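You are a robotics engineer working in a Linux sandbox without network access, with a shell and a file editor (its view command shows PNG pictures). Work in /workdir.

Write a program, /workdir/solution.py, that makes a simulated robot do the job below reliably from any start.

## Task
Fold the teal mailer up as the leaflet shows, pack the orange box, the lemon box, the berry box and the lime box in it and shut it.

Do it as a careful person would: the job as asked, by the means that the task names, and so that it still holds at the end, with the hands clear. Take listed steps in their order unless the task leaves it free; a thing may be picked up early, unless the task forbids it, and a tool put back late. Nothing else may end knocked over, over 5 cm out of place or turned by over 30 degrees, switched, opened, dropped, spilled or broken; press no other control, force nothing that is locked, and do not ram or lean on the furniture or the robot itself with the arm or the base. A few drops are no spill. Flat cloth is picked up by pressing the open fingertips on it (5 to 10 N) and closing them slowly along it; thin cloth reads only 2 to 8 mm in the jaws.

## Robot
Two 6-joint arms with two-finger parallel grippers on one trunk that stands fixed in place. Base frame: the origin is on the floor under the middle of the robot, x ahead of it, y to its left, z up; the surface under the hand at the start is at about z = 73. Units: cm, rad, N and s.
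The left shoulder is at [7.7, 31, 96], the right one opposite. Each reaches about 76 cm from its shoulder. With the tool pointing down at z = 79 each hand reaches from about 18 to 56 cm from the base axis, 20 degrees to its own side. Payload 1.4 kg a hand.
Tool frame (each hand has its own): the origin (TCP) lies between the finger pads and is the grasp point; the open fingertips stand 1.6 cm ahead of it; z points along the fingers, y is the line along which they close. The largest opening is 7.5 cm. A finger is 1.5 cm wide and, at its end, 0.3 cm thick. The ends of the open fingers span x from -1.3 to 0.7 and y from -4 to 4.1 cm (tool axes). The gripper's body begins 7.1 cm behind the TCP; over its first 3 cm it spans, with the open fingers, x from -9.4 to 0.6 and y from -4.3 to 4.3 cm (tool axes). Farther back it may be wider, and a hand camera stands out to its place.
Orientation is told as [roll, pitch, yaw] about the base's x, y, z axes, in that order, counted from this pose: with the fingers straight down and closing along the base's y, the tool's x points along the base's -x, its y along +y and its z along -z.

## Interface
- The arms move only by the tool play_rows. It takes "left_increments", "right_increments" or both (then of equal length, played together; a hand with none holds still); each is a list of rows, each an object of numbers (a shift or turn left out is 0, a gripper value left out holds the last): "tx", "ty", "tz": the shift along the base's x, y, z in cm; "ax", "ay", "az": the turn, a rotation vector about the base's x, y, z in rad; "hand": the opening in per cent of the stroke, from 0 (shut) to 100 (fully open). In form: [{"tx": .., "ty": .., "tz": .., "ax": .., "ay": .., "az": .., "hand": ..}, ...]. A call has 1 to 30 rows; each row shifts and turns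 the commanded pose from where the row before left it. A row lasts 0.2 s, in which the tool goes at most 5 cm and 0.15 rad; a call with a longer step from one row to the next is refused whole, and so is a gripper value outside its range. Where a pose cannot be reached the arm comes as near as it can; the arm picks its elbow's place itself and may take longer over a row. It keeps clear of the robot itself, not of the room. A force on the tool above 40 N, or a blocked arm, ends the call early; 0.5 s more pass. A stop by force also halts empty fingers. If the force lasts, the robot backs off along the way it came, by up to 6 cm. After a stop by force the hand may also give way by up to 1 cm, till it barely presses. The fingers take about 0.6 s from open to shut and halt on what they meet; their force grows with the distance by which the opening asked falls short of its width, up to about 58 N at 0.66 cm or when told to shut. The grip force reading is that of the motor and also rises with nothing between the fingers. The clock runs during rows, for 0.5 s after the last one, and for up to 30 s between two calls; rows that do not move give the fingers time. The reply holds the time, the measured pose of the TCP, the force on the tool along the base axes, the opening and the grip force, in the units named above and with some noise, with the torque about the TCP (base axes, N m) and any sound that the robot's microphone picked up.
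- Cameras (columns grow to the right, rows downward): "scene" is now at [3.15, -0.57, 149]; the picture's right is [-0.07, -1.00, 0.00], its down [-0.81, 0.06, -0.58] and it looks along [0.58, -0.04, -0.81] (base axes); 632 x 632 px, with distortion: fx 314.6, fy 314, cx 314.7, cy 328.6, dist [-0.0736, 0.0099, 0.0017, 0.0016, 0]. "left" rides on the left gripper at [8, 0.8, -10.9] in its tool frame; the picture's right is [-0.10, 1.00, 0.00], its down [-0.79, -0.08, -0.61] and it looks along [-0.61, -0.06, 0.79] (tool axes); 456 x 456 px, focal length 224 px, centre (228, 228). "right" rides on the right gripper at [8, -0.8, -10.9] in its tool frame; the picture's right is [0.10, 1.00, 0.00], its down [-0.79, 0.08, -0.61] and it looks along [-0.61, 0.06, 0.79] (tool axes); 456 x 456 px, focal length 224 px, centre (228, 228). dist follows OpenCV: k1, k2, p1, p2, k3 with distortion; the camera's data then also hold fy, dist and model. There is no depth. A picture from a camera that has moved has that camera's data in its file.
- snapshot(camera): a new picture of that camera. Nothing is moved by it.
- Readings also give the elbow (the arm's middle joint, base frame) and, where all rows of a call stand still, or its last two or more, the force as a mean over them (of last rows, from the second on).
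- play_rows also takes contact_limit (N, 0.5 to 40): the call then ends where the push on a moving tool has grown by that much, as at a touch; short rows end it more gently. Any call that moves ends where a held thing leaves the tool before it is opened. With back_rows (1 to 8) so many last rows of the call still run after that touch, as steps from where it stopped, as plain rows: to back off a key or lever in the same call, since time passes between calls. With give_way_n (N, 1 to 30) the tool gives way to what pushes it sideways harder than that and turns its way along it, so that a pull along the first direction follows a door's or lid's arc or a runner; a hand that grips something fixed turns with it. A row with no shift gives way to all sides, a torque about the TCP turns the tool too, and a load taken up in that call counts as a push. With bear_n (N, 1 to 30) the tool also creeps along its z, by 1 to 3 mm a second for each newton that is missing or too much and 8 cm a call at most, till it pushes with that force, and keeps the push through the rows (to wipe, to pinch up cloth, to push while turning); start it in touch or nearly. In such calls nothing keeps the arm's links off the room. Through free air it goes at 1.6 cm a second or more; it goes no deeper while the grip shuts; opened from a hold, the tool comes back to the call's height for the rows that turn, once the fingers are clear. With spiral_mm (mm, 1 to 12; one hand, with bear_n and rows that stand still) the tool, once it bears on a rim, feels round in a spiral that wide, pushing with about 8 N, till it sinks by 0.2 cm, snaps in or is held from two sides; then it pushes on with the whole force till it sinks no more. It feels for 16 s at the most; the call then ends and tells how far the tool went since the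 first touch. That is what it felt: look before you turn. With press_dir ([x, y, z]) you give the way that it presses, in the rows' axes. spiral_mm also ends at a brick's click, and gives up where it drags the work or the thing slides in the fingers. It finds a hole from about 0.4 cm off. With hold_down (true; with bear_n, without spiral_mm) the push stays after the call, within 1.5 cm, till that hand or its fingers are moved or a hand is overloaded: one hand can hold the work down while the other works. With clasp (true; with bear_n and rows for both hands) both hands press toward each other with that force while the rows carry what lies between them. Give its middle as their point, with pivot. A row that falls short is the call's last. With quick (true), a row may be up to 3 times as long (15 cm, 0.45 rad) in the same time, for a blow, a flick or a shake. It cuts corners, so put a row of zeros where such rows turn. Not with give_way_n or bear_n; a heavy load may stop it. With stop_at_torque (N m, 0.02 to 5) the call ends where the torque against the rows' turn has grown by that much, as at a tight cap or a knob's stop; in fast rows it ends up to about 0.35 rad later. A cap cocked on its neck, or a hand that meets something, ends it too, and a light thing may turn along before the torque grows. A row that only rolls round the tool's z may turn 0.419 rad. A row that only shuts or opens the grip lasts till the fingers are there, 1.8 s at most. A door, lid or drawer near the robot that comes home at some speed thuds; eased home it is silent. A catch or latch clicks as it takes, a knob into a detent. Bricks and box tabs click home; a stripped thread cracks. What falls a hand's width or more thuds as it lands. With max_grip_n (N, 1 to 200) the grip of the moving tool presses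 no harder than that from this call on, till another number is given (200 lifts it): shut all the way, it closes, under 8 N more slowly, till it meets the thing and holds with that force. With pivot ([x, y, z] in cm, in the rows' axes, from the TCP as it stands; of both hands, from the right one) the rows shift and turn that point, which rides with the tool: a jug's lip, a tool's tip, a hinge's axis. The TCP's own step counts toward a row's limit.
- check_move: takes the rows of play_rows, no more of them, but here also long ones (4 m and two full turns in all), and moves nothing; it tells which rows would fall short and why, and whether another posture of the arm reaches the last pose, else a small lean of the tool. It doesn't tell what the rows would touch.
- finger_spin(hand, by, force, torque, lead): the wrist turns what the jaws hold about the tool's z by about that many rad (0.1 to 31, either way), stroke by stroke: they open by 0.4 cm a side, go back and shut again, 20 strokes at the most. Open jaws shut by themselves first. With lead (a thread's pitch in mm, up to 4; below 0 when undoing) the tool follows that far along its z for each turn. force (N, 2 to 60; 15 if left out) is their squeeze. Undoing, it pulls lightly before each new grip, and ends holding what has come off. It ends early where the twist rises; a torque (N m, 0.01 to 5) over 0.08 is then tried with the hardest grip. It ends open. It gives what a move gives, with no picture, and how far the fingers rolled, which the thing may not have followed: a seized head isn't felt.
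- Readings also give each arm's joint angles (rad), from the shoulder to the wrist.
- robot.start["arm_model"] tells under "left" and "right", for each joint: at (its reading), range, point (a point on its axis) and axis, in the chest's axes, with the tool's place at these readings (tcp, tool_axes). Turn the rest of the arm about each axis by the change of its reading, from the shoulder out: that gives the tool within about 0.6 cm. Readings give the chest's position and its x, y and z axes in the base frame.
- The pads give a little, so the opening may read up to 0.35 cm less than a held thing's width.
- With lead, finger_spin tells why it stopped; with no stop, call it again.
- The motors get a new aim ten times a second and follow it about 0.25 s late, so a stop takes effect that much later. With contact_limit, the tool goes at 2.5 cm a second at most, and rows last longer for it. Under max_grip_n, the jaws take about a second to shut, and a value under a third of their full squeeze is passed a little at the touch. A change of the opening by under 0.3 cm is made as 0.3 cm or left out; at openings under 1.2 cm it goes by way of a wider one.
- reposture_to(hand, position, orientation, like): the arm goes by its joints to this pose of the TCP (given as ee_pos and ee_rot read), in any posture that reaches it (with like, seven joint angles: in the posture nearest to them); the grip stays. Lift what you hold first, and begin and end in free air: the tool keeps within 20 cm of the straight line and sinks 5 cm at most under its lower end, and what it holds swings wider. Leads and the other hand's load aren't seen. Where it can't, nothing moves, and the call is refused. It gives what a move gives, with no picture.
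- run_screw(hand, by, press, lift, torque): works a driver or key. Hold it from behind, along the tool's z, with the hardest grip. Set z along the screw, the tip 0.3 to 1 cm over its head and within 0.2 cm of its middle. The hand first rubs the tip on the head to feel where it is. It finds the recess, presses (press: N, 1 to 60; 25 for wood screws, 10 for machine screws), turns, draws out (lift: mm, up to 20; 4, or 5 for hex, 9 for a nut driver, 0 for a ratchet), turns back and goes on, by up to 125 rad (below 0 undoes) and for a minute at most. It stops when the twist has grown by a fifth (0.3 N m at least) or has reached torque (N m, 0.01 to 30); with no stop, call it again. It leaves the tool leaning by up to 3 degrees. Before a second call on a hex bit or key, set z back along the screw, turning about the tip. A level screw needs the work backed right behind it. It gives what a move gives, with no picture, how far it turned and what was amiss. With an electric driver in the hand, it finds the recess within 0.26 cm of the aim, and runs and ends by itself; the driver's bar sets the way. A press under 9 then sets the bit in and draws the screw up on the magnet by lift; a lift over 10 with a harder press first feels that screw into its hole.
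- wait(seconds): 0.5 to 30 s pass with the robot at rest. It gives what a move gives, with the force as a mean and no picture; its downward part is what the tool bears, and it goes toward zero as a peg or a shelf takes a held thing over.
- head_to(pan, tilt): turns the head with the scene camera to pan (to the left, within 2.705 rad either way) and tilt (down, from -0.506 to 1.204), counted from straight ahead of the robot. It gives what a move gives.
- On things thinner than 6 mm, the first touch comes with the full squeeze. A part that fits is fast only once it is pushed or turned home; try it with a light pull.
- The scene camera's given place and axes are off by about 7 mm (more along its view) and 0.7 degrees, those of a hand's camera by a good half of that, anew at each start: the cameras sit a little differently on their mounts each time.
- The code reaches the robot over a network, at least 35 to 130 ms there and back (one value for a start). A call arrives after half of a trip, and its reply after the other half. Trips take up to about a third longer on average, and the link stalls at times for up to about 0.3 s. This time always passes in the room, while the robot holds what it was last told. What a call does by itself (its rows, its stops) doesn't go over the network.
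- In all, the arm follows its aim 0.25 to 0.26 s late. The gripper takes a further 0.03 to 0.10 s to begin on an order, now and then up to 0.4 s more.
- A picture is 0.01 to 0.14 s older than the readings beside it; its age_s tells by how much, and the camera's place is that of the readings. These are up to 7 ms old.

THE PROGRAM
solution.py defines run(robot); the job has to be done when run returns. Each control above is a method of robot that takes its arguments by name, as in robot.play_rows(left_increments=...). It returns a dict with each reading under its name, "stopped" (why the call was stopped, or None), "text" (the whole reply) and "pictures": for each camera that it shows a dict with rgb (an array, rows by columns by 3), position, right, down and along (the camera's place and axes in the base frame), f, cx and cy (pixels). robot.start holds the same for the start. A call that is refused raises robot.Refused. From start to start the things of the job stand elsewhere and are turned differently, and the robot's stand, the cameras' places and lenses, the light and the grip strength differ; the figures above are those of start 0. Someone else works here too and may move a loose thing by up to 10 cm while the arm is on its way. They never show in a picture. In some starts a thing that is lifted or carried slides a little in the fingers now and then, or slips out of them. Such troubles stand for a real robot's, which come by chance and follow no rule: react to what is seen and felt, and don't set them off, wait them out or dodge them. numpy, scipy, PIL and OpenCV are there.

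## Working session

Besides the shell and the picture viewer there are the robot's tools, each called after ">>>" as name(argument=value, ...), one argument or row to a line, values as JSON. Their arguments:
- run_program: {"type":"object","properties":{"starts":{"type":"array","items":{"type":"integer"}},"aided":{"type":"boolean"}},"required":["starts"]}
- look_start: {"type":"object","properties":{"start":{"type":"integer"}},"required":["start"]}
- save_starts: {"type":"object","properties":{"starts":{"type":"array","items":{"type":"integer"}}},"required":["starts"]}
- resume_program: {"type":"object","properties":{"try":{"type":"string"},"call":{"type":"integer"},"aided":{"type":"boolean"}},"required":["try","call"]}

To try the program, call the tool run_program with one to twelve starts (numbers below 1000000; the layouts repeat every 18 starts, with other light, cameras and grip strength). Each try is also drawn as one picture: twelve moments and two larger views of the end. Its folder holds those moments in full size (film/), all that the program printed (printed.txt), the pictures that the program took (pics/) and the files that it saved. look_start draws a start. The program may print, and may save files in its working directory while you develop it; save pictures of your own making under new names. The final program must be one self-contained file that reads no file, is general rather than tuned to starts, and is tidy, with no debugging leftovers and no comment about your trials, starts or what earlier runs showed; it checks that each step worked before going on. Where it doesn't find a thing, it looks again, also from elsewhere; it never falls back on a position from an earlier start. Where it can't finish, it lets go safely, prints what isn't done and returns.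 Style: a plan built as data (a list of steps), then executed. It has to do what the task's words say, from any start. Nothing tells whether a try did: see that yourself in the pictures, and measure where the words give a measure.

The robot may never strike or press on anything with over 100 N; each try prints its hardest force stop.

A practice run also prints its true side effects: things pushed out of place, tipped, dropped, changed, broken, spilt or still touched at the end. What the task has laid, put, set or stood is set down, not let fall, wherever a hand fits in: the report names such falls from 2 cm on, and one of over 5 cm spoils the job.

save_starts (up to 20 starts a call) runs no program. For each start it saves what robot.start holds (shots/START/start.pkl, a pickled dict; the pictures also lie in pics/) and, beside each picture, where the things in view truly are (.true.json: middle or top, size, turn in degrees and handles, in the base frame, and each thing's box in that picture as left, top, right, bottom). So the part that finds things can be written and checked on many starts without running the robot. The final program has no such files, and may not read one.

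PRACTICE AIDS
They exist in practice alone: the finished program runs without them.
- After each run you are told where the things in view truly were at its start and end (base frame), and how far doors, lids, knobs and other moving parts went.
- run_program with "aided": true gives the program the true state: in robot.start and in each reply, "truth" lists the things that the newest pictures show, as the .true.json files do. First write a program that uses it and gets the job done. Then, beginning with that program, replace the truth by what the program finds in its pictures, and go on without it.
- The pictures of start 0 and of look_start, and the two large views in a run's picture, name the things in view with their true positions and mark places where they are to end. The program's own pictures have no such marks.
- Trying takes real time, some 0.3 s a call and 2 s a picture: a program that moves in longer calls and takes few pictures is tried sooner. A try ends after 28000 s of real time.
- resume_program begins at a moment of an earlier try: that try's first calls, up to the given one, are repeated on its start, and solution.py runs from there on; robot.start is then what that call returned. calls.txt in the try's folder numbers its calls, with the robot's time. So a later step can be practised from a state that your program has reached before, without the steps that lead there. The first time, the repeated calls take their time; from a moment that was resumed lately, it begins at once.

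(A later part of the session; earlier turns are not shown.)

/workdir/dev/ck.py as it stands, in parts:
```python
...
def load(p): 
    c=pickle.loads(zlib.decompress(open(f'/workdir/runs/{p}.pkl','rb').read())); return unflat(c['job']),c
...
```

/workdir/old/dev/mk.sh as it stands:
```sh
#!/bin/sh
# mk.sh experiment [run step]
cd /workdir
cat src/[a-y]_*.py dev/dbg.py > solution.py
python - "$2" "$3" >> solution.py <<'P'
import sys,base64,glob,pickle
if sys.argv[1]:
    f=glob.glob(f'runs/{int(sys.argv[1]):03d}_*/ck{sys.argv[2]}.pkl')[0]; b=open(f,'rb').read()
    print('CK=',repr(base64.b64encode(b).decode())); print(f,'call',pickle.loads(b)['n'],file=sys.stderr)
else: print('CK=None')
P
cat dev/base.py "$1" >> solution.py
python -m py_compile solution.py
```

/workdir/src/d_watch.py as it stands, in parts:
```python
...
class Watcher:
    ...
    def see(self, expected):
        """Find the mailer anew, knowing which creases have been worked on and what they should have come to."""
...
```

```bash
cd /workdir; cat src/b_vision.py src/b_wstate.py src/b_xboxes.py
```

```text
# ---------------------------------------------------------------- pictures

class View:
    """A picture, with its camera's place and the colour measures that the searches use."""

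    def __init__(self, camera, picture):
        self.camera, self.joints, self.rgb = camera, None, picture["rgb"]
        self.position = np.array(picture["position"], float)
        axes = np.array([picture["right"], picture["down"], picture["along"]], float).T
        self.axes = Rotation.from_matrix(axes).as_matrix()
        self.told = (self.position, self.axes)
        self.focal = np.array([picture["f"], picture.get("fy", picture["f"])], float)
        self.centre = np.array([picture["cx"], picture["cy"]], float)
        self.dist = np.array(picture.get("dist", np.zeros(5)), float)
        self.smooth = cv2.GaussianBlur(self.rgb.astype(np.float32), (0, 0), 0.7)
        red, green, blue = np.moveaxis(self.smooth + 4, 2, 0)
        self.cyan = np.minimum(np.log(green / red), np.log(blue / red))
        self.yellow = np.minimum(np.log(green / blue), np.log(red / blue))
        self.contrast = blue - red

    def ride_on(self, arm):
        """Keep the camera's place in the tool's frame, with the angles that the joints had."""
        tcp, tool = arm.chain.pose(arm.joints)
        self.told = ((self.position - tcp) @ tool, tool.T @ self.axes)
        self.joints = arm.joints - BACKLASH * arm.lead / FRICTION

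    def project(self, points):
        local = (np.asarray(points, float) - self.position) @ self.axes
        depth = np.maximum(local[..., 2], 1e-3)
        x, y = np.clip(local[..., 0] / depth, -1.5, 1.5), np.clip(local[..., 1] / depth, -1.5, 1.5)
        k1, k2, p1, p2, k3 = self.dist
        r2 = x * x + y * y
        gain = 1 + r2 * (k1 + r2 * (k2 + r2 * k3))
        bent = np.stack([x * gain + 2 * p1 * x * y + p2 * (r2 + 2 * x * x),
                         y * gain + p1 * (r2 + 2 * y * y) + 2 * p2 * x * y], -1)
        return bent * self.focal + self.centre

    def sample(self, image, pixels, outside=0.0):
        return map_coordinates(image, [pixels[..., 1], pixels[..., 0]], order=1, cval=outside)

    def from_above(self, image, xs, ys, z):
        """The image as it would look on the level plane z, rows along xs and columns along ys."""
        grid = np.stack(np.broadcast_arrays(xs[:, None], ys[None, :], z), -1)
        pixels = self.project(grid).astype(np.float32)
        return cv2.remap(image, pixels[..., 0], pixels[..., 1], cv2.INTER_LINEAR)

    def cover(self, mailer):
        """The pixels that a mailer would take up."""
        mask = np.zeros(self.cyan.shape, np.uint8)
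        for outline in mailer.outlines().values():
            if ((outline - self.position) @ self.axes[:, 2]).min() > 1:
                cv2.fillPoly(mask, [np.round(self.project(outline) * 16).astype(np.int32)], 1, shift=4)
        return mask


TEAL, WOOD = 0.33, 0.28         # least cyan of the mailer, least yellow of the table


def find_blank(view):
    """The flat blank's rough place in a scene picture, and the share of it that shows as teal."""
    cell, reach = 0.5, 26
    xs, ys = np.arange(-10, 95, cell), np.arange(-60, 60, cell)
    teal = view.from_above((view.cyan > TEAL).astype(np.float32), xs, ys, TABLE_Z)
    wood = view.from_above((view.yellow > WOOD).astype(np.float32), xs, ys, TABLE_Z)
    size = int(2 * reach / cell) + 1
    best = (-np.inf, None)
    for yaw in range(-180, 180, 4):
        shape = np.zeros((size, size), np.uint8)
        for outline in Mailer({"x": reach, "y": reach, "yaw": yaw}).outlines().values():
            cv2.fillPoly(shape, [np.round(outline[:, 1::-1] / cell).astype(np.int32)], 1)
        rim = cv2.dilate(shape, np.ones((9, 9))) - shape
        score = (cv2.matchTemplate(teal - wood, shape.astype(np.float32), cv2.TM_CCORR)
                 - cv2.matchTemplate(teal, rim.astype(np.float32), cv2.TM_CCORR)) / shape.sum()
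        i, j = np.unravel_index(score.argmax(), score.shape)
        if score[i, j] > best[0]:
            best = (score[i, j], Mailer({"x": xs[i] + reach, "y": ys[j] + reach, "yaw": float(yaw)}))
    return best[1], best[0]


def _edge_points(spacing=0.45):
    """For each panel, points along its outline and the outward direction there."""
    result = {}
    for name, (_, _, _, outline) in PANELS.items():
        points, outward = [], []
        for a, b in zip(outline, np.roll(outline, -1, 0)):
            length = np.linalg.norm(b - a)
            if length > 0.9:
                for t in np.linspace(0.35 / length, 1 - 0.35 / length, int(length / spacing)):
                    points.append(a + t * (b - a))
                    outward.append(np.cross(b - a, UP) / length)
        result[name] = (np.array(points), np.array(outward))
    return result


EDGES = _edge_points()


class Edges:
    """Points of the mailer's outline, each matched to a place in one picture."""

    def __init__(self, view, mailer, reach):
        self.view = view
        frames, cover = mailer.frames(), view.cover(mailer)
        self.matches = {}
        steps = np.arange(-reach - 2.5, reach + 2.6, 0.5)
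        for name, (flat, outward) in EDGES.items():
            rot, shift = frames[name]
            points = flat @ rot.T + shift
            pixels = view.project(points)
            along = view.project(points + 0.05 * np.cross(UP, outward) @ rot.T) - pixels
            normal = unit(along[:, ::-1] * [1, -1] + 1e-9)
            normal *= np.sign(((view.project(points + 0.05 * outward @ rot.T) - pixels) * normal).sum(1))[:, None]
            face = np.sign(((view.project(points + 0.05 * rot[:, 2]) - pixels) * normal).sum(1))
            flat = flat + face[:, None] * UP * CARD / 2
            pixels = view.project(flat @ rot.T + shift)
            free = sum(view.sample(cover, pixels + k * normal, 1) for k in (2.5, 4.0)) == 0
            line = pixels[:, None] + steps[:, None] * normal[:, None]
            cyan, yellow, contrast = (view.sample(image, line) for image in (view.cyan, view.yellow, view.contrast))
            drop = contrast[:, 4:-6] - contrast[:, 6:-4]
            peak = (drop >= contrast[:, 3:-7] - contrast[:, 5:-5]) & (drop > contrast[:, 5:-5] - contrast[:, 7:-3])
            found = peak & (cyan[:, :-10] > TEAL) & (yellow[:, 10:] > WOOD) & (drop > 0.2 * (contrast[:, :-10] - contrast[:, 10:]))
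            pick = np.where(found, np.abs(steps[5:-5]), np.inf).argmin(1)
            keep = free & found.any(1) & ((points - view.position) @ view.axes[:, 2] > 3)
            if keep.any():
                window = np.take_along_axis(contrast, pick[:, None] + np.arange(1, 10), 1)
                weight = np.maximum(-np.diff(window, axis=1), 0) ** 2 + 1e-9
                offset = steps[pick + 5] + weight @ np.arange(-1.75, 1.8, 0.5) / weight.sum(1)
                self.matches[name] = (flat[keep], (pixels + offset[:, None] * normal)[keep], normal[keep])

    def misses(self, frames):
        """Distances (px) of the matched places from the outline."""
        if not self.matches:
            return np.zeros(0)
        points = np.vstack([flat @ frames[name][0].T + frames[name][1] for name, (flat, _, _) in self.matches.items()])
        pixels, normals = (np.vstack([match[k] for match in self.matches.values()]) for k in (1, 2))
        return ((self.view.project(points) - pixels) * normals).sum(1)


def soften(misses, scale):
    """Residuals whose squares sum to a Cauchy loss."""
    return np.sign(misses) * np.sqrt(np.log1p((misses / scale) ** 2))


def fit_outline(views, unpack, x, spreads, reaches, extra=lambda x: []):
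    """Fit parameters x (about zero, with these spreads) to the mailer's outline in the pictures.

    unpack(x) places the views' cameras and returns the mailer for each view. Gives x and each view's misses.
    """
    def misses(x):
        mailers = unpack(x)
        frames = {id(mailer): mailer.frames() for mailer in set(mailers)}
        return [e.misses(frames[id(mailer)]) for e, mailer in zip(edges, mailers)]

    def residuals(x):
        return np.concatenate([0.6 * soften(miss, max(0.6, reach / 5)) for miss in misses(x)] + [x / spreads, extra(x)])

    for reach in reaches:
        edges = [Edges(view, mailer, reach) for view, mailer in zip(views, unpack(x))]
        x = least_squares(residuals, x, x_scale=spreads, max_nfev=6).x
    return x, misses(x)


# ---------------------------------------------------------------- the mailer's state from pictures

def _borders(spacing=0.7):
    """Points along all cut edges and creases: panel's number, flat place, direction, and whether on the panel's crease."""
    def on_crease(point, name):
        _, hinge, axis, outline = PANELS[name]
        return np.linalg.norm(np.cross(point - hinge, axis)) < 0.01 and cv2.pointPolygonTest(
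            np.float32(outline[:, :2]), tuple(point[:2]), True) > -0.02

    rows = []
    for number, (name, (parent, _, _, outline)) in enumerate(PANELS.items()):
        for a, b in zip(outline, np.roll(outline, -1, 0)):
            count = int(np.linalg.norm(b - a) / spacing + 0.3)
            for point in a + np.outer((np.arange(count) + 0.5) / max(count, 1), b - a):
                if not any(on_crease(point, child) for child in PANELS if PANELS[child][0] == name):
                    rows.append((number, point, (b - a) / count, bool(parent) and on_crease(point, name)))
    return map(np.array, zip(*rows))


def _panel_map(cell=0.05):
    """The number of the panel at each place of the flat blank."""
    numbers = np.full((int(50 / cell),) * 2, -1, np.int16)
    for number, (*_, outline) in enumerate(PANELS.values()):
        cv2.fillPoly(numbers, [np.round((outline[:, 1::-1] + 25) / cell).astype(np.int32)], number)
    return lambda places: numbers[tuple(np.clip((np.moveaxis(places, -1, 0) + 25) / cell + 0.5, 0, len(numbers) - 1).astype(int))]


OWNER, BORDER, ALONG, IS_CREASE = _borders()
PANEL_AT = _panel_map()
CORNERS = np.vstack([outline for *_, outline in PANELS.values()])
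CORNER_OWNER = np.repeat(np.arange(len(PANELS)), [len(outline) for *_, outline in PANELS.values()])
CORNER_SPLITS = np.flatnonzero(np.diff(CORNER_OWNER)) + 1


def crowding(pixels, normals, lengths, weights):
    """For each piece of border, how many pieces lie on the same line of the picture there."""
    shown = np.flatnonzero(weights)
    pairs = shown[cKDTree(pixels[shown]).query_pairs(6, output_type="ndarray")]
    own, other = np.vstack([pairs, pairs[:, ::-1]]).T
    (dx, dy), (nx, ny) = (pixels[other] - pixels[own]).T, normals[own].T
    shared = np.clip((lengths[own] + lengths[other]) / 2 - np.abs(dx * ny - dy * nx), 0, np.minimum(lengths[own], lengths[other]))
    close = np.clip(1.3 - np.abs(dx * nx + dy * ny) / 2.2, 0, 1) * (normals[own] * normals[other]).sum(1) ** 2
    return 1 + np.bincount(own, weights[other] * close * shared, len(pixels)) / lengths


class Evidence:
    """What one picture tells about the mailer: where it is teal, and where the teal ends or changes its shade."""

    def __init__(self, view):
        self.view = view
        core, near = np.uint8(view.cyan > TEAL), np.ones((5, 5))
        low, high = cv2.erode(view.contrast, near), cv2.dilate(view.contrast, near)
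        teal = np.where(cv2.erode(core, near), 1, cv2.dilate(core, near) * (view.contrast - low) / (high - low + 1e-3))
        light = view.smooth.max(2)
        hand = (light < 0.5 * np.median(light[view.yellow > WOOD])) & (view.cyan < 0.15)
        known = 1 - cv2.dilate(cv2.morphologyEx(np.float32(hand), cv2.MORPH_OPEN, near), near)
        self.area = np.float32(known * (2 * teal - 1))
        inside = cv2.erode(np.float32(core), np.ones((3, 3)))
        shade = np.log(cv2.GaussianBlur(view.smooth[..., 1:].mean(2), (0, 0), 0.6) + 4)
        slopes = [gain * cv2.Sobel(image, cv2.CV_32F, *axis, ksize=1) / 2
                  for image, gain in ((cv2.GaussianBlur(np.float32(teal), (0, 0), 0.7), 2.5 * known), (shade, 20 * inside)) for axis in ((1, 0), (0, 1))]
        self.slopes, self.known = np.dstack(slopes), known

    def score(self, corners, points, along, weights, rots, shifts, flat, nudge):
        view, mask = self.view, np.zeros(self.area.shape, np.uint8)
        for outline in np.split(np.round((view.project(corners) + nudge) * 16).astype(np.int32), CORNER_SPLITS):
            cv2.fillPoly(mask, [outline], 1, shift=4)
        eye = np.einsum("kij,ki->kj", rots, view.position - shifts)[:, None]
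        crossing = (flat[..., 2] * eye[..., 2] < 0) & (np.abs(flat[..., 2]) > 0.1)
        panel, index = np.nonzero(crossing)
        near, far = flat[crossing], eye[panel, 0]
        hits = near[:, :2] + (near[:, 2] / (near[:, 2] - far[:, 2]))[:, None] * (far - near)[:, :2]
        weights = weights.copy()
        weights[index[PANEL_AT(hits) == panel]] = 0
        pixels = view.project(points)
        across = (view.project(points + along) - pixels)[:, ::-1] * [1, -1]
        length = np.linalg.norm(across, axis=1) + 1e-6
        place = np.float32(pixels + nudge)[None]
        slopes, known = (cv2.remap(image, place, None, cv2.INTER_LINEAR)[0] for image in (self.slopes, self.known))
        steep = np.abs((slopes.reshape(-1, 2, 2) * across[:, None]).sum(2)).max(1) / length
        area = cv2.mean(self.area, mask)[0] * cv2.countNonZero(mask)
        weights /= crowding(pixels, across / length[:, None], length, weights)
        return 0.3 * area + (weights * length * (steep / (0.6 + steep) * 1.6 - 0.35 * known)).sum()


def likeness(evidence, mailer, nudges):
    """How well the pictures, each shifted by some pixels, show a mailer in this state."""
    rots, shifts = map(np.array, zip(*mailer.frames().values()))
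    points = np.einsum("nij,nj->ni", rots[OWNER], BORDER) + shifts[OWNER]
    along = np.einsum("nij,nj->ni", rots[OWNER], ALONG)
    corners = np.einsum("nij,nj->ni", rots[CORNER_OWNER], CORNERS) + shifts[CORNER_OWNER]
    bends = np.abs([mailer.values.get(name, 0) for name in PANELS])
    weights = np.where(IS_CREASE, np.clip(bends[OWNER] / 30 - 0.5, 0, 1), 1.0)
    flat = (points - shifts[:, None]) @ rots
    sunk = np.maximum(TABLE_Z - corners[:, 2], 0).sum()
    return sum(e.score(corners, points, along, weights, rots, shifts, flat, nudge) for e, nudge in zip(evidence, nudges)) - 20 * sunk


def lines(directions, step, count):
    return [np.outer(step * np.r_[-count:0, 1:count + 1], direction) for direction in directions if direction.any()]


def climb(score, x, tries):
    """Move x to the best of each line's offsets in turn; gives x and its score."""
    best = score(x)
    for offsets in tries:
        scores = [score(x + offset) for offset in offsets]
        if max(scores) > best:
            x, best = x + offsets[np.argmax(scores)], max(scores)
    return x, best


def fit_mailer(views, before, expected, fixed):
    """The mailer's state in the pictures; the values named in `expected` have been worked on and may be anything."""
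    evidence, guess, before = [Evidence(view) for view in views], before.but(expected | fixed), before.but(fixed)
    keys = [*PLACE, *list(PANELS)[1:]]
    axis = {key: row * (key not in fixed) for key, row in zip(keys + [0, 1, 2, 3], np.eye(len(keys) + 4))}
    spreads = np.array([10, 10, 30] + [12 if key in expected else 5 for key in keys[3:]] + [1.5] * 4)

    def score(x):
        mailer, nudges = guess.moved(keys, x), [np.zeros(2), *x[-4:].reshape(2, 2)]
        if any(mailer[key] > (112 if key == "tuck" else 94) for key in keys[3:]):
            return -np.inf
        return likeness(evidence, mailer, nudges) - 3 * np.log1p((x / spreads) ** 2).sum() - (x[-4:] ** 2).sum()

    places = [0.15 * axis["x"], 0.15 * axis["y"], 0.6 * axis["yaw"]]
    creases = {key: axis[key] + axis.get(key.replace("inner", "rim"), 0) * key.endswith("inner") for key in keys[3:] if "rim" not in key}
    creases = {key: direction / (2.5 if key in ("back", "lid") or "inner" in key else 1) for key, direction in creases.items()}
    counter = [axis[a] - axis[b] for a, b in (("back", "lid"), ("lid", "tuck"), ("left outer", "left rim"), ("right outer", "right rim"))]
    worked = [direction for key, direction in creases.items() if key in expected]
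    starts = [np.zeros(len(axis)), np.array([before[key] - guess[key] for key in keys] + [0] * 4)][:1 + bool(expected)]
    rough = lines(places, 10, 7) + lines(places, 3, 3) + lines(worked, 6, 20) + lines(places, 1.5, 2) + lines(worked, 2.5, 3)
    x, _ = max((climb(score, x, rough) for x in starts), key=lambda fit: fit[1])
    fine = [*places, *(0.4 * axis[k] for k in range(4))]
    for step, count in ((4, 6), (2, 2), (0.8, 2)):
        x, _ = climb(score, x, lines(fine, step / 3, 2) + lines([*creases.values(), *counter], step, count))
    return guess.moved(keys, climb(score, x, lines(fine, 0.15, 2))[0])


def refit_place(view, mailer):
    """The mailer's place as one camera has it, which a hand can go by with no error of its own calibration."""
    evidence, steps = [Evidence(view)], np.diag([0.1, 0.1, 0.4])[[1, 0, 2]]

    def score(x):
        return likeness(evidence, mailer.moved(PLACE, x), [np.zeros(2)]) - ((x / [0.4, 0.6, 2]) ** 2).sum()

    return mailer.moved(PLACE, climb(score, np.zeros(3), lines(steps, 2, 4) + lines(steps, 1, 2) + lines(steps, 0.4, 2))[0])


# ---------------------------------------------------------------- the boxes and the table

BOX = np.array([8.2, 3.15, 1.8])
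LABEL = np.array([7.3, 2.4])
BOXES = ("orange", "lemon", "berry", "lime")
COLOURS = {"wood": (0, 0), "white": (-0.12, 0.46), "teal": (-0.7, 0.45),       # log of red and blue to green, less the wood's
           "orange": (0.42, -0.5), "lemon": (0.03, -0.7), "berry": (0.42, 0.7), "lime": (-0.42, -0.35)}

Box = namedtuple("Box", "bottom axes")          # middle of the underside; x along its length


def colour_maps(view):
    """For each known colour, how likely each pixel is to show it."""
    logs = np.log(view.smooth + 4)
    chroma = logs[..., ::2] - logs[..., 1:2]
    chroma -= np.median(chroma[(view.yellow > WOOD) & (view.smooth.max(2) < 250)], 0)
    distances = np.array([((chroma - np.float32(colour)) ** 2).sum(2) for colour in COLOURS.values()])
    weights = np.exp((distances.min(0) - distances) / 0.06)
    return dict(zip(COLOURS, weights / weights.sum(0)))


def rectangle(size, z, count=12):
    """Points along a level rectangle's border."""
    t = np.linspace(-0.5, 0.5, count)
    ends = np.full(count, 0.5)
    points = np.vstack([np.c_[t, ends], np.c_[t, -ends], np.c_[ends, t][1::2], np.c_[-ends, t][1::2]])
    return np.c_[points * size, np.full(len(points), z)]


def box_score(view, maps, name, box, blur):
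    """How well a picture shows the box's label and colour at this place: about 1 for a clear view."""
    def share(colour, points):
        return view.sample(maps[colour], view.project(points @ box.axes.T + box.bottom)).mean()

    eye = (view.position - box.bottom) @ box.axes
    label = share("white", rectangle(LABEL - blur, BOX[2])) - share("white", rectangle(LABEL + blur, BOX[2]))
    walls = np.vstack([rectangle(BOX[:2], z) for z in (0.3, 0.9, 1.5)])
    facing = ((np.abs(walls[:, :2]) > BOX[:2] / 2 - 0.01) & (np.sign(walls[:, :2]) * eye[:2] > BOX[:2] / 2)).any(1)
    painted = np.vstack([walls[facing], rectangle((LABEL + BOX[:2]) / 2, BOX[2])])
    return (label + share(name, painted) - share(name, rectangle(BOX[:2] + 3.5, BOX[2] / 2))) / 1.5


def fit_box(view, maps, name, placed, spans):
    """The best of the boxes placed(x) for parameters x within their spans, and its score."""
    x, pixel = np.zeros(len(spans)), np.linalg.norm(placed(np.zeros(len(spans))).bottom - view.position) / view.focal[0]
    for zoom in (1, 0.5, 0.2, 0.08):
        for k, span in enumerate(spans):
            tries = x + np.outer(np.linspace(-zoom, zoom, 9), span * np.eye(len(spans))[k])
            scores = [box_score(view, maps, name, placed(t), max(0.8 * zoom, 2 * pixel, 0.25)) for t in tries]
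            x = tries[np.argmax(scores)]
    return placed(x), max(scores)


def fit_lying(view, maps, name, box, reach):
    return fit_box(view, maps, name, lambda x: Box(box.bottom + box.axes @ [x[1], x[0], 0], about(UP, x[2]) @ box.axes),
                   [reach, reach, 10])


def find_boxes(view):
    """The boxes that a picture shows lying on the table."""
    maps, cell = colour_maps(view), 0.35
    xs, ys = np.arange(15, 85, cell), np.arange(-62, 62, cell)
    flat = {colour: view.from_above(maps[colour], xs, ys, TABLE_Z + BOX[2]) for colour in ("white", *BOXES)}
    grid = np.stack(np.meshgrid(*[np.arange(-20, 21) * cell] * 2, indexing="ij"), -1)
    best = {name: (0.0, None) for name in BOXES}
    for yaw in range(0, 180, 10):
        beyond = (np.abs(grid @ about(UP, yaw)[:2, :2]) - LABEL / 2).max(2)
        inside, rim, around = (np.float32(zone / zone.sum()) for zone in (
            beyond < -0.1, (beyond > 0) & (beyond < 0.9), (beyond > 1.8) & (beyond < 2.8)))
        label = np.maximum(cv2.filter2D(flat["white"], -1, inside - rim), 0.05)
        for name in BOXES:
            score = label * cv2.filter2D(flat[name], -1, rim - around)
            i, j = np.unravel_index(score.argmax(), score.shape)
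            if score[i, j] > best[name][0]:
                best[name] = (score[i, j], Box(np.array([xs[i], ys[j], TABLE_Z]), about(UP, yaw)))
    fits = {name: fit_lying(view, maps, name, box, 0.6) for name, (_, box) in best.items() if box}
    return {name: box for name, (box, score) in fits.items() if score > BOX_SHOWS and not any(
        better > score and np.linalg.norm(other.bottom - box.bottom) < 2.5 for other, better in fits.values())}


def boxes_in(view, mailer):
    """The places along the open mailer of the boxes that lie across its floor, told by their labels."""
    us, vs = np.arange(-8, 8.01, 0.05), np.linspace(-2.3, 2.9, 14)
    pixels = view.project(mailer.place(np.stack(np.broadcast_arrays(us[:, None], vs, CARD + BOX[2]), -1)))
    white, teal = (np.convolve(profile, np.ones(47) / 47, "same") for profile in (
        np.percentile(view.sample(view.smooth.min(2), pixels), 70, axis=1), view.sample(view.cyan, pixels).mean(1)))
    peaks = find_peaks(white, distance=52)[0]
    return [us[k] for k in peaks if teal[k] < 0.27 and abs(us[k]) < 6.5]


BOX_SHOWS = 0.3
HULL = np.array([(x, side * y, -z) for x, y, z in ((9.8, 2, 12.5), (0.5, 6, 8), (-9.4, 4.5, 8), (-4.4, 4, 17), (-4.4, 4, 23))
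                 for side in (-1, 1)])          # outer points of a hand, from its fingertip


class Table:
    """A map of the free table top round the blank, and the places chosen on it to work at."""

    CELL = 0.5
    XS, YS = np.arange(10, 90, CELL), np.arange(-60, 60, CELL)

    def __init__(self, view, mailer, boxes):
        wood = view.from_above(np.float32(view.yellow > WOOD), self.XS, self.YS, TABLE_Z) > 0.5
        light = view.from_above(view.smooth[..., 1], self.XS, self.YS, TABLE_Z)
        things = self.cover([*mailer.outlines().values(), *map(footprint, boxes.values())], 1.5)
        seam = np.uint8((cv2.morphologyEx(light, cv2.MORPH_CLOSE, np.ones((1, 7))) > 1.3 * light) & ~things)
        seam = cv2.dilate(cv2.morphologyEx(seam, cv2.MORPH_OPEN, np.ones((9, 1))), np.ones((15, 1)))
        top = cv2.morphologyEx(np.uint8((wood | things) & (seam == 0)), cv2.MORPH_OPEN, np.ones((3, 3)))
        _, parts = cv2.connectedComponents(top, connectivity=4)
        self.top = parts == np.bincount(parts[things]).argmax()
        bare = self.top & ~things
        front = np.percentile(self.XS[bare[:, np.abs(self.YS) < 25].argmax(0)], 25)
        band = (self.XS > front + 3) & (self.XS < front + 30)
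        left = np.median(self.YS[::-1][self.top[band, ::-1].argmax(1)])
        self.top &= (self.XS[:, None] >= front) & (self.YS <= left)
        y = np.clip(left - 37, -5, 2)
        ahead = self.top[self.XS > front + 15][:, np.abs(self.YS - y) < 9]
        back = front + 15 + self.CELL * np.percentile(ahead.argmin(0), 20)
        self.edges = (front, back, left)
        self.places = {name: Mailer({"x": x, "y": y, "yaw": -90.0})
                       for name, x in (("flat", np.clip(back - 25.5, 31, 35.5)), ("upright", 41.5))}

    def has_room(self, pose):
        """Whether a hand in this pose keeps away from what stands behind and beside the free top."""
        points, (_, back, left) = pose.tip + HULL @ pose.axes.T, self.edges
        x, y, _ = points[points[:, 2] < TABLE_Z + 19].T
        free = self.top[tuple(np.minimum(np.searchsorted(cells, at), len(cells) - 1) for cells, at in ((self.XS, x), (self.YS, y)))]
        return bool(((left - 82 < y) & (y < left + 10) & (free | (x < back - 1) | (y > left - 3))).all())

    def cover(self, polygons, margin):
        """The cells within a margin of these polygons."""
        mask = np.zeros((len(self.XS), len(self.YS)), np.uint8)
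        for polygon in polygons:
            cells = (np.asarray(polygon)[:, :2] - [self.XS[0], self.YS[0]]) / self.CELL
            cv2.fillPoly(mask, [np.round(cells[:, ::-1]).astype(np.int32)], 1)
        return cv2.distanceTransform(1 - mask, cv2.DIST_L2, 3) * self.CELL <= margin


def footprint(box, margin=(0, 0)):
    corners = np.array([[1, 1, 0], [1, -1, 0], [-1, -1, 0], [-1, 1, 0]]) * np.r_[BOX[:2] / 2 + margin, 0]
    return corners @ box.axes.T + box.bottom
```

```bash
cd /workdir; cat dev/mk.sh; ls dev; diff -r bak/src_177 src; python3 -c "import pyflakes" ; cat dev/sum.py; cat dev/main.py 2>/dev/null | head -150
```

```text
#!/bin/sh
# mk.sh STOP [run_dir:step|cN ...] ; STOP = None, index, or -n for n steps on; extra code in $EXTRA
cd /workdir
cat src/[a-y]_*.py dev/rec.py dev/harness.py > solution.py
[ -n "$EXTRA" ] && cat $EXTRA >> solution.py
python3 - "$@" >> solution.py <<'P'
import sys,base64,glob,pickle,zlib
a=sys.argv; print('CHEAT=0'); print('STOP=',a[1]); C=[]
for x in a[2:]:
    r,k=x.split(':'); f=glob.glob(f'runs/{r}/ck{k}.pkl')[0]; b=open(f,'rb').read()
    C.append(base64.b64encode(b).decode()); print(f,'call',pickle.loads(zlib.decompress(b))['n'],file=sys.stderr)
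print('CK=',repr(C))
P
python3 -m py_compile solution.py
an2.py
base.py
boxes.py
cal0.py
ck.py
crop.py
dbg.py
dims.py
dry.py
e1.py
e2.py
e3.py
e4.py
e5.py
e6.py
e7.py
ed.py
film.py
fit0.py
geo.py
harness.py
job.py
k.py
lab.py
layouts.py
lib0.py
mk.sh
off.py
park.py
peek.py
peek2.py
peek3.py
peekroll.py
rec.py
show.py
sum.py
t_find.py
tab.py
tab2.py
util.py
x1.py
x10.py
x2.py
x3.py
x4.py
x5.py
x6.py
x7.py
x8.py
x9.py
xlift.py
diff -r bak/src_177/e_job.py src/e_job.py
377a378,389
>     def knead_rim(self, side):
>         """Pinch the top of an upright side wall aslant and press on it, so that both creases of its rim take the fold."""
>         stance = Stance(self.mailer, side, -90, 26, 46, 180)
> 
>         def pinching(gap, opening, down=0):
>             return stance.at([SIDE_U + 0.1, -1, 3.5], -down * UP, opening, 0.6, gap / 2)
> 
>         self.rig.move(side, pinching(3.2, 3.2))
>         self.rig.move(side, *[pinching(1.8, 0)] * 7, max_grip_n=16)
>         self.rig.move(side, *[pinching(1.8, 0, 14)] * 8)
>         self.rig.move(side, pinching(1.8, 0), *[pinching(3, 3)] * 3, max_grip_n=10)
> 
386c398,400
<             rig.move(side, *way, roll_pose(mailer, side, *keys[0]))
---
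>             rig.move(side, *way)
>             self.knead_rim(side)
>             rig.move(side, roll_pose(mailer, side, *keys[0]))
import sys,glob,re
# sum.py run : one line per start
for d in sorted(glob.glob(f'/workdir/runs/{sys.argv[1]}*'),key=lambda d:int(d.split('start')[1])):
    try: L=open(d+'/log.txt').read()
    except OSError: print(d,'no log'); continue
    out=[]
    for blk in re.split(r'^== ',L,flags=re.M)[1:]:
        k=blk.split()[0]; acts=re.findall(r'^\[c\d+ t\d+\] (\S+)',blk,flags=re.M)
        s=''.join({'slide':'s','park':'p','lift_edge':'L','right_walls':'W','survey':'v'}.get(a,'x') for a in acts)
        if s not in('x','v',''): out.append(f"{k}:{s}{'!'*blk.count('!!')}")
    P=open(d+'/printed.txt').read().strip().split('\n')
    print(d.split('_start')[1],' '.join(out),'|',' '.join(p for p in P if p.startswith(('FAILED','DONE','Stopped')) or 'Error' in p)[:110],re.findall(r't(\d+)\]',L)[-1:])Traceback (most recent call last):
  File "<string>", line 1, in <module>
    import pyflakes
ModuleNotFoundError: No module named 'pyflakes'
```

```bash
cd /workdir; sed -n '/^== 10/,$p' runs/177_start83/log.txt | cut -c1-260 | head -70; cat dev/peek3.py; cat /tmp/x.py | tail -20; ls runs/178*; cat runs/178*/log.txt | cut -c1-250 | tail -40
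```

```text
== 10 c236
[c236 t492] crease_ears right
     -> front=83 back=74 lid=-1 lfe=7 lr=-1 rfe=90 rbe=87 rw=24 ERR lfe+22
== 11 c262
[c262 t570] crease_ears left
     -> front=85 back=73 lfe=94 lbe=91 ERR 
== 12 c289
[c289 t651] flatten_wing
     -> front=83 back=85 tuck=5 rbe=91 ro=4 rw=0 ERR rbe+5
== 13 c308
[c308 t686] lift_edge right inner
  o7.46 z-0.28 a0  o6.80 z-0.36 a0  o6.58 z-0.44 a9  o6.47 z-0.35 a16     left-tool 320 stopped in row 4 (right hand):
     !! c320 a move was cut short: stopped in row 4 (right hand): the hel 
     -> front=86 back=83 lbe=94 rfe=86 rbe=87 rr=0 ri=2 x=42.0 y=-5.1 ERR ri-8
[c327 t720] lift_edge right inner
  o7.49 z-0.31 a10  o6.70 z-0.30 a10  o6.61 z-0.50 a20  o6.31 z-0.39 a30  o5.58 z-0.48 a38  o7.48 z0.25 a19     -> lfe=92 rr=5 ri=7 rw=-2 ERR ri-12
[c344 t752] right_walls
     -> front=92 back=86 tuck=3 lfe=94 rfe=87 rbe=84 ERR ri-11
[c373 t806] latch_side right
     STOP 421 stopped in row 7 (right hand): the arm was blocked; the comm ([40.28, -13.24, 74.58], [1.0, 0.4, 0.0], 0.62)
     -> front=94 lfe=84 rbe=80 ro=53 rr=57 ri=57 y=-5.4 ERR lfe-6 rbe-6 rr+25 ri-23
[c432 t908] right_walls
     -> front=90 back=86 ERR lfe-5 rbe-6 rr+25 ri-23
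[c459 t960] latch_side right
     STOP 484 stopped in row 7 (right hand): the arm was blocked; the comm ([40.92, -13.6, 75.19], [0.5, 0.9, 0.8], 0.6)
     -> front=94 ro=53 rr=57 ri=57 x=42.4 y=-5.8 ERR lfe-4 rbe-6 rr+24 ri-23
[c508 t1046] right_walls
     -> front=94 back=86 tuck=3 ERR lfe-5 rbe-6 rr+23 ri-23
[c536 t1098] latch_side right
     STOP 555 stopped in row 7 (right hand): the arm was blocked; the comm ([41.31, -14.02, 74.89], [-0.5, 0.7, 0.3], 0.6)
     STOP 563 stopped in row 7 (right hand): the arm was blocked; the comm ([40.96, -14.16, 74.56], [1.3, 0.3, 1.0], 0.62)
     STOP 580 stopped in row 7 (right hand): the arm was blocked; the comm ([41.06, -14.24, 74.61], [0.5, 0.5, 0.1], 0.62)
     -> tuck=-1 rfe=88 ro=52 rr=56 ri=56 x=42.9 y=-6.3 ERR lfe-6 rbe-6 rr+23 ri-23
[c591 t1194] slide upright
     -> rr=57 ri=57 x=42.2 y=-5.0 yaw=-90 ERR lfe-6 rr+25 ri-22
[c607 t1215] right_walls
     -> front=90 back=86 rw=-2 ERR lfe-7 rbe-6 rr+24 ri-23
[c631 t1263] latch_side right
     STOP 650 stopped in row 7 (right hand): the arm was blocked; the comm ([41.2, -13.21, 75.12], [0.7, 0.6, 0.9], 0.6)
     STOP 659 stopped in row 7 (right hand): the arm was blocked; the comm ([40.78, -13.38, 74.54], [1.0, 0.0, -0.1], 0.62)
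     -> front=94 lw=-2 rfe=90 ro=52 rr=56 ri=56 y=-5.5 ERR lfe-8 rbe-6 rr+23 ri-23
[c683 t1353] right_walls
     -> front=94 back=86 ERR lfe-6 rbe-6 rr+24 ri-23
[c709 t1404] latch_side right
     STOP 730 stopped in row 7 (right hand): the arm was blocked; the comm ([41.38, -13.64, 74.65], [0.4, 0.1, 0.9], 0.61)
     STOP 738 stopped in row 7 (right hand): the arm was blocked; the comm ([41.13, -13.76, 74.58], [0.5, 0.1, 0.6], 0.62)
     STOP 755 stopped in row 7 (right hand): the arm was blocked; the comm ([40.89, -13.87, 74.55], [0.3, -0.3, 0.1], 0.62)
     -> lid=-2 tuck=2 ro=52 rr=57 ri=57 x=42.6 y=-5.9 ERR lfe-6 rbe-6 rr+24 ri-23
FAILED 13 could not roll the right side over and latch it
# PEEK=(tag prefix, rows per chunk, cameras, keys); only while PON[0]
_play=Rig.play; PON=[True]
def play(rig,tracks,holding=False,**o):
    if not PON[0] or not TAG[0].startswith(PEEK[0]): return _play(rig,tracks,holding,**o)
    count=max(map(len,tracks.values())); full={h:[row_at(r,(k+1)/count) for k in range(count)] for h,r in tracks.items()}
    for k in range(0,count,PEEK[1]):
        _play(rig,{h:r[k:k+PEEK[1]] for h,r in full.items()},holding,**o); peek(rig,*tracks)
def peek(rig,*sides):
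    t={}; tag=TAG[0]; TAG[0]='peek'
    for c in PEEK[2]: rig.look(c); t.update(truth_of(rig.robot.last))
    TAG[0]=tag; m=gauged(TRUTH); f=lambda v,p=1:','.join(f'{x:.{p}f}' for x in v)
    say('  ',rig.robot.n,*[f"{h[0]} {f(m.local(a.pose.tip))} e{f((a.pose.tip-a.goal.tip)@m.axes)} o{a.opening:.1f} F{f(np.array(rig.reply[h+'_contact_force'])@m.axes,0)}" for h,a in rig.arms.items() if h in sides],brief({k:t[k] for k in PEEK[3] if k in t}))
Rig.play=play
# PEEK=(tag prefix, rows per chunk, cameras, keys); only while PON[0]
_play=Rig.play; PON=[True]
def play(rig,tracks,holding=False,**o):
    if not PON[0] or not TAG[0].startswith(PEEK[0]): return _play(rig,tracks,holding,**o)
    count=max(map(len,tracks.values())); full={h:[row_at(r,(k+1)/count) for k in range(count)] for h,r in tracks.items()}
    for k in range(0,count,PEEK[1]):
        _play(rig,{h:r[k:k+PEEK[1]] for h,r in full.items()},holding,**o); peek(rig,*tracks)
def peek(rig,*sides):
    t={}; tag=TAG[0]; TAG[0]='peek'
    for c in PEEK[2]: rig.look(c); t.update(truth_of(rig.robot.last))
    TAG[0]=tag; m=gauged(TRUTH); f=lambda v,p=1:','.join(f'{x:.{p}f}' for x in v)
    say('  ',rig.robot.n,*[f"{h[0]} {f(m.local(a.pose.tip))} e{f((a.pose.tip-a.goal.tip)@m.axes)} o{a.opening:.1f} F{f(np.array(rig.reply[h+'_contact_force'])@m.axes,0)}" for h,a in rig.arms.items() if h in sides],brief({k:t[k] for k in PEEK[3] if k in t}))
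Rig.play=play

PEEK=(("latch_side",),8,("scene",),("right outer","right rim","right inner"))
ONLY=1
_roll=Job.roll_side
def roll(job,side):
    PON[0]=True; _roll(job,side); PON[0]=False
Job.roll_side=roll; PON[0]=False
calls.txt
ck13.pkl
ckc460.pkl
film
film.png
log.txt
pics
printed.txt
rec.pkl
see.pkl
solution.py
== 13 c460
[c460 t960] latch_side right
   465 r 17.9,-3.2,9.9 e0.0,-0.0,-0.3 o4.2 F1,1,1 rr=31 ri=79
   467 r 17.0,-3.8,8.6 e0.0,-0.2,-0.4 o3.3 F-1,-1,2 rr=31 ri=79
   469 r 13.4,-2.3,5.6 e-0.0,-0.4,-0.4 o3.3 F0,-1,1 ro=51 rr=31 ri=79
   471 r 13.4,-1.8,6.0 e-0.0,0.1,0.0 o3.3 F-0,1,-1 ro=51 rr=31 ri=79
   473 r 9.8,-0.3,4.4 e-0.0,0.2,0.1 o3.3 F0,2,-1 ro=52 rr=31 ri=79
   475 r 7.0,-0.4,5.5 e-0.1,0.1,0.3 o3.3 F1,1,-2 ro=89 rr=31 ri=79
   477 r 7.6,0.1,5.1 e0.1,0.6,0.3 o3.3 F0,-1,2 ro=87 rr=31 ri=79
   479 r 8.1,0.2,4.5 e0.2,0.7,0.2 o1.2 F3,-2,2 ro=87 rr=35 ri=107
   481 r 8.4,0.0,4.1 e0.5,0.5,-0.2 o1.2 F1,-2,16 ro=87 rr=36 ri=106
   483 r 8.4,0.0,4.1 e0.5,0.5,-0.2 o1.2 F2,-2,16 ro=87 rr=36 ri=106
   485 r 7.7,0.2,4.9 e0.2,0.7,0.2 o3.0 F1,0,-3 ro=84 rr=25 ri=79
   487 r 7.9,-0.6,4.6 e0.4,-0.1,-0.1 o2.7 F1,-1,0 ro=78 rr=32 ri=85
   489 r 6.8,-0.2,4.3 e-0.1,0.5,0.6 o3.0 F0,-1,3 ro=90 rr=28 ri=90
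   491 r 6.9,0.0,4.0 e-0.3,0.7,2.0 o2.9 F3,-10,16 ro=91 rr=15 ri=106
     STOP 499 stopped in row 7 (right hand): the arm was blocked; the comm ([41.23, -13.51, 75.14], [0.7, 0.7, -0.1], 0.6)
     STOP 506 stopped in row 7 (right hand): the arm was blocked; the comm ([40.62, -13.69, 74.53], [0.7, -0.9, 1.6], 0.62)
     STOP 522 stopped in row 7 (right hand): the arm was blocked; the comm ([40.65, -13.63, 74.61], [1.1, 1.3, 0.7], 0.62)
     -> front=93 back=86 tuck=-2 lfe=84 lbe=94 rfe=86 rbe=79 ro=51 rr=57 ri=57 x=42.7 y=-5.6 yaw=-92 ERR lfe-5 rbe-7 rr+25 ri-22
FAILED 13 could not roll the right side over and latch it
```

```bash
cd /workdir; cat dev/harness.py; cat dev/rec.py
```

```text
import sys
GAUGE=[0,np.zeros(3),np.zeros(3)]
def gauged(t):
    t={k:v for k,v in t.items() if k!='tilt'}; p=about(UP,GAUGE[0])@(np.array([t['x'],t['y'],0])-GAUGE[1])+GAUGE[2]
    return Mailer(t|dict(x=p[0],y=p[1],yaw=t['yaw']+GAUGE[0]))
_calibrate=calibrate
def calibrate(rig,sightings):
    m,mi=_calibrate(rig,sightings)
    if TRUTH:
        GAUGE[:]=wrap(m['yaw']-TRUTH['yaw']),np.array([TRUTH['x'],TRUTH['y'],0]),np.array([m['x'],m['y'],0])
    say('cal',[(len(k),round(float(np.median(abs(k))),2)) if len(k) else 0 for k in mi],np.round(GAUGE[0],1),(GAUGE[2]-GAUGE[1]).round(1))
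    return m,mi
def say(*a):
    with open('log.txt','a') as f: print(*a,file=f)
_fit=globals().get('fit_mailer'); LAST={}
def fit_mailer(views,mailer,expected,fixed):
    with open('see.pkl','ab') as f: pickle.dump(dict(n=ROBOT[0].n,tag=TAG[0],before=mailer.values,expected=expected,fixed=fixed,truth=gauged(TRUTH).values if TRUTH else None),f)
    m=gauged(TRUTH) if CHEAT else _fit(views,mailer,expected,fixed)
    ch={k:v for k,v in m.values.items() if abs(v-LAST.get(k,0))>(0.3 if k in 'xy' else 1.5) or k in expected}; LAST.update(m.values)
    s=' '.join(f'{ab(k)}={x:.{1 if k in "xy" else 0}f}' for k,x in ch.items())
    if TRUTH and not CHEAT:
        FRESH={k for f in SEEN[-3:] for k in f}
        t=gauged(TRUTH); s+=' ERR '+' '.join(f'{ab(k)}{wrap(m[k]-x):+.{1 if k in ("x","y","yaw") else 0}f}' for k,x in t.values.items() if k in FRESH and k not in fixed and abs(wrap(m[k]-x))>(0.25 if k in 'xy' else 1 if k=='yaw' else 4))
    say('     ->',s); return m
def flat(o):
    if type(o).__name__ in('Job','Rig','Arm','Chain','Mailer','Pose','Table'): return ('@',type(o).__name__,{k:flat(v) if k!='sightings' else [0]*len(v) for k,v in o.__dict__.items() if k not in('robot','reply','scene','failed')})
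    if type(o).__name__=='Box': return ('#',*o)
    if isinstance(o,dict): return {k:flat(v) for k,v in o.items()}
    if isinstance(o,list): return [flat(v) for v in o]
    return o
def unflat(o):
    if isinstance(o,tuple) and o and isinstance(o[0],str) and o[0]=='#': return Box(*o[1:])
    if isinstance(o,tuple) and len(o)==3 and isinstance(o[0],str) and o[0]=='@':
        x=object.__new__(globals()[o[1]]); x.__dict__.update({k:unflat(v) for k,v in o[2].items()})
        if o[1]=='Arm': x.limits=x.chain.limits.copy(); x.limits[2,0]=LEAST_ELBOW
        return x
    if isinstance(o,dict): return {k:unflat(v) for k,v in o.items()}
    if isinstance(o,list): return [unflat(v) for v in o]
    return o
ROBOT=[None]; SUM=[]; K=[0]; ONLY=None
def save(job,name):
    import zlib
    open(f'ck{name}.pkl','wb').write(zlib.compress(pickle.dumps(dict(n=ROBOT[0].n,k=K[0],job=flat(job),gauge=GAUGE,truth=TRUTH,boxt=BOXT))))
def _wrap(name):
    f=getattr(Job,name)
    def g(job,*a):
        TAG[0]=' '.join([name,*[x for x in a if isinstance(x,str)]]); SUM.append(TAG[0])
        say(f"[c{ROBOT[0].n} t{job.rig.reply['time_s']:.0f}]",TAG[0]); save(job,f'c{ROBOT[0].n}')
        try: return f(job,*a)
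        except Exception as e:
            t=ROBOT[0].last['text'] if hasattr(ROBOT[0],'last') else ''; i=t.find('out of reach')
            say('     !!',f'c{ROBOT[0].n}',str(e)[:60],t[i:i+200].split('\n')[0] if i>=0 else ''); raise
    g.__name__=name; return g
_li=Job.look_inside
def li(job):
    _li(job); m=Mailer({k:TRUTH[k] for k in PLACE}) if TRUTH else None
    say('     row',np.round(job.row,1),'true',*[np.r_[m.local(b[:3]),wrap(b[3]-m['yaw']-90,180),b[4]].round(1) for b in BOXT.values() if abs(m.local(b[:3])[0])<9] if m else '')
_move=Rig.move
def move(rig,side,*poses,**o):
    _move(rig,side,*poses,**o)
    if TAG[0].startswith('lift_edge') and len(poses)>2:
        a=rig.arms[side]; t=truth_of(rig.reply); k=TAG[0][10:]
        with open('log.txt','a') as f: print('  o%.2f z%.2f a%.0f'%(a.opening,a.pose.tip[2]-a.goal.tip[2],t.get(k,np.nan)),end='',file=f)
Rig.move=move
_done={}
def _patch(step):
    act,*a=step.action
    return step._replace(action=(_done.setdefault(act.__name__,_wrap(act.__name__)),*a),needs=tuple(map(_patch,step.needs)),then=tuple(li if f is _li else f for f in step.then))
def run(robot):
    import zlib,collections
    global STOP
    cks=[pickle.loads(zlib.decompress(base64.b64decode(c))) for c in CK]
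    ck=min(cks,key=lambda c:sum(abs(a.joints-np.array(robot.start[h+'_joint angles'])[JOINTS]).sum() for h,a in unflat(c['job']).rig.arms.items())) if CK else None
    if ck and STOP and STOP<0: STOP=ck['k']-STOP
    robot=ROBOT[0]=Counting(robot,ck['n'] if ck else 0); first=0
    if ck:
        job=unflat(ck['job']); job.rig.robot=robot; job.__dict__.setdefault('clicked',set(job.latched)); job.holder=None; job.__dict__.setdefault('latching',None); job.rig.clicks=0; job.failed=Counter(); job.__dict__.setdefault('row',[]); job.packed=tuple(job.packed); job.__dict__.setdefault('rubbed',set()); job.__dict__.setdefault('lifted',set()); [a.__dict__.setdefault('aim_known',True) for a in job.rig.arms.values()]; job.rig.reply=robot.start; first=ck['k']; GAUGE[:]=ck['gauge']; TRUTH.update(ck['truth']); BOXT.update(ck['boxt']); job.scene=job.rig.look('scene')
    else: job=Job(robot)
    t0=time.process_time()
    for k,step in list(enumerate(PLAN))[first:STOP]:
        K[0]=k; save(job,k)
        if ONLY is not None and k==first: step=step._replace(needs=(),tries=ONLY) if ONLY>0 else step._replace(tries=-ONLY)
        say(f'== {k} c{robot.n}')
        try: carry_out(job,_patch(step))
        except (Trouble,robot.Refused) as e:
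            print('FAILED',k,e); say('FAILED',k,e); break
    else:
        k=len(PLAN[:STOP]); open(f'ck{k}.pkl','wb').write(zlib.compress(pickle.dumps(dict(n=robot.n,k=k,job=flat(job),gauge=GAUGE,truth=TRUTH,boxt=BOXT)))); print('DONE',k)
    try: job.rest(*SIDES)
    except Trouble: t=robot.last['text']; print('REST',t[t.find('out of reach'):][:300])
    print('c',robot.n,'cpu %.0f'%(time.process_time()-t0),{k:n for k,n in collections.Counter(SUM).items() if n>1})


import pickle, time, base64
TRUTH={}; BOXT={}; REC=[]
SHORT={'front wall':'front','back wall':'back','lid':'lid','tuck flap':'tuck'}
for _s in SIDES:
    SHORT.update({f'{_s} front ear':f'{_s} front ear',f'{_s} back ear':f'{_s} back ear',f'{_s} outer wall':f'{_s} outer',f'{_s} wall top':f'{_s} rim',f'{_s} inner wall':f'{_s} inner',f'{_s} lid wing':f'{_s} wing'})
def truth_of(reply):
    v={}
    for t in reply.get('truth') or []:
        if t['name']=='teal mailer': v.update(x=t['centre'][0],y=t['centre'][1],yaw=t['yaw'],tilt=t['tilt'])
        elif t['name'][12:] in SHORT: v[SHORT[t['name'][12:]]]=t['now']
        elif t['name'].endswith(' box'): BOXT[t['name'][:-4]]=(*t['centre'],t['yaw'],t['tilt'])
    return v
def ab(k): return ''.join(w[0] for w in k.split()) if ' ' in k else k
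def brief(v): return ' '.join(f'{ab(k)}={x:.{1 if k in "xy" else 0}f}' for k,x in v.items() if abs(x)>=2 or k=='y')
class Counting:
    def __init__(s,robot,n): s.robot,s.n,s.start,s.Refused=robot,n,robot.start,robot.Refused
    def __getattr__(s,k):
        f=getattr(s.robot,k)
        def g(**kw):
            s.n+=1; r=f(**kw); TRUTH.update(truth_of(r)); s.last=r
            if r.get('stopped') and 'left the tool' not in r['stopped']: say('     STOP',s.n,r['text'][r['text'].find('out of reach'):][:170] if 'reach' in r['stopped'] else r['stopped'][:60],*[(r[h+'_ee_pos'],r[h+'_contact_force'],r[h+'_opening']) for h in SIDES if h+'_increments' in kw])
            elif r.get('stopped'): say('     left-tool',s.n,r['stopped'][:30]) if not VERB else say(r['text'])
            if r.get('heard'): say('     heard',s.n,r['heard'])
            return r
        return g
TAG=['']; SEEN=[]; VERB=0
_look=Rig.look
def look(self,camera):
    v=_look(self,camera); p=self.robot.last['pictures'][camera]
    SEEN.append(list(truth_of(self.robot.last)))
    with open('rec.pkl','ab') as f:
        pickle.dump(dict(tag=TAG[0],n=self.robot.n,camera=camera,pic={k:x for k,x in p.items() if k!='rgb'},png=cv2.imencode('.png',p['rgb'])[1],joints=v.joints,told=v.told,
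            position=v.position,axes=v.axes,truth=dict(TRUTH),seen=list(truth_of(self.robot.last)),boxes=dict(BOXT),errors=self.errors,
            tool={h:(a.pose.tip,a.pose.axes,a.opening) for h,a in self.arms.items()}),f)
    return v
Rig.look=look
```

```bash
cd /workdir; cat > dev/walls.py <<'E'
import glob,pickle,sys,re
for d in sorted(glob.glob('/workdir/runs/1[4-7]*_start*')):
    try: f=open(d+'/see.pkl','rb')
    except OSError: continue
    R=[]
    while True:
        try: R.append(pickle.load(f))
        except Exception: break
    out=[]
    for a,b in zip(R,R[1:]):
        if b['tag'].startswith('latch_side right') and a['truth'] and b['truth']:
            t,u=a['truth'],b['truth']
            out.append(f"f{t['front']:.0f} b{t['back']:.0f} e{t['right front ear']:.0f},{t['right back ear']:.0f}>{u['right outer']:.0f}/{u['right rim']:.0f}/{u['right inner']:.0f}")
    if out: print(d.split('/')[-1].replace('_start',':'),' | '.join(out[:3]))
E
python3 dev/walls.py | awk '{printf "%s;  ", $0; if (NR%3==0) print ""}'
```

```text
142:18 f86 b85 e88,84>89/90/89;  142:27 f86 b86 e86,82>89/94/86;  142:28 f89 b86 e88,84>89/91/88;  
142:32 f86 b86 e93,84>89/93/86;  142:33 f86 b84 e89,84>89/91/88;  142:34 f89 b86 e89,86>89/93/86;  
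142:35 f87 b87 e92,84>89/89/90;  152:30 f88 b86 e91,86>90/95/84;  152:36 f86 b85 e89,83>89/88/91;  
152:37 f87 b84 e89,86>89/94/85;  152:38 f62 b86 e89,86>95/12/11 | f58 b66 e89,101>95/11/11 | f57 b88 e96,101>95/11/10;  152:39 f83 b86 e88,85>89/88/92;  
152:40 f86 b85 e89,84>89/94/86;  152:41 f86 b85 e88,84>90/95/84;  152:43 f87 b86 e88,83>89/91/88;  
152:44 f87 b87 e89,85>89/92/87;  156:42 f86 b86 e90,86>90/95/84;  156:45 f85 b86 e88,84>89/95/84;  
156:46 f88 b85 e92,85>89/93/86;  156:50 f89 b85 e88,88>89/92/88;  156:51 f85 b83 e89,83>89/91/88;  
156:52 f90 b84 e91,85>89/89/90;  162:29 f86 b85 e88,84>72/34/8 | f86 b85 e94,94>90/94/86;  162:31 f88 b85 e90,88>87/2/12;  
162:47 f87 b85 e85,82>70/27/17 | f87 b85 e92,92>70/22/14 | f87 b92 e89,91>90/95/84;  162:49 f88 b85 e88,87>88/2/10;  162:53 f88 b86 e88,87>89/91/88;  
162:54 f87 b84 e90,83>0/-0/41 | f87 b84 e86,83>0/-0/42 | f87 b84 e87,83>0/-0/43;  162:55 f90 b85 e94,86>89/88/91;  162:56 f86 b84 e87,85>101/56/-16;  
162:57 f87 b85 e90,87>0/-0/33 | f87 b90 e90,71>3/-1/41 | f87 b92 e86,71>5/-0/45;  162:58 f88 b85 e90,81>92/11/8;  163:59 f86 b84 e89,82>89/92/88 | f90 b91 e89,89>90/92/87 | f90 b91 e89,89>90/95/84;  
163:60 f87 b86 e90,86>89/89/90;  163:61 f88 b86 e88,84>89/94/85;  163:62 f88 b85 e90,86>90/95/84;  
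163:64 f91 b92 e92,85>89/92/87;  163:66 f82 b85 e90,84>89/90/89;  163:67 f88 b85 e91,83>89/91/88;  
163:68 f88 b86 e87,86>89/90/89;  163:69 f85 b84 e88,85>89/94/85;  163:70 f91 b84 e89,83>89/91/88;  
177:71 f90 b86 e90,85>89/88/92;  177:72 f88 b85 e91,86>89/89/90;  177:73 f89 b85 e91,86>89/94/85;  
177:74 f88 b85 e92,84>90/96/84;  177:75 f88 b85 e90,85>89/88/91;  177:76 f90 b85 e92,83>90/95/84;  
177:78 f90 b84 e88,83>89/90/89;  177:81 f89 b84 e89,85>89/91/88;  177:83 f90 b85 e88,85>52/31/79 | f90 b92 e88,86>52/32/79 | f90 b92 e88,86>52/32/79;  
177:85 f88 b84 e92,80>89/89/90;  
```

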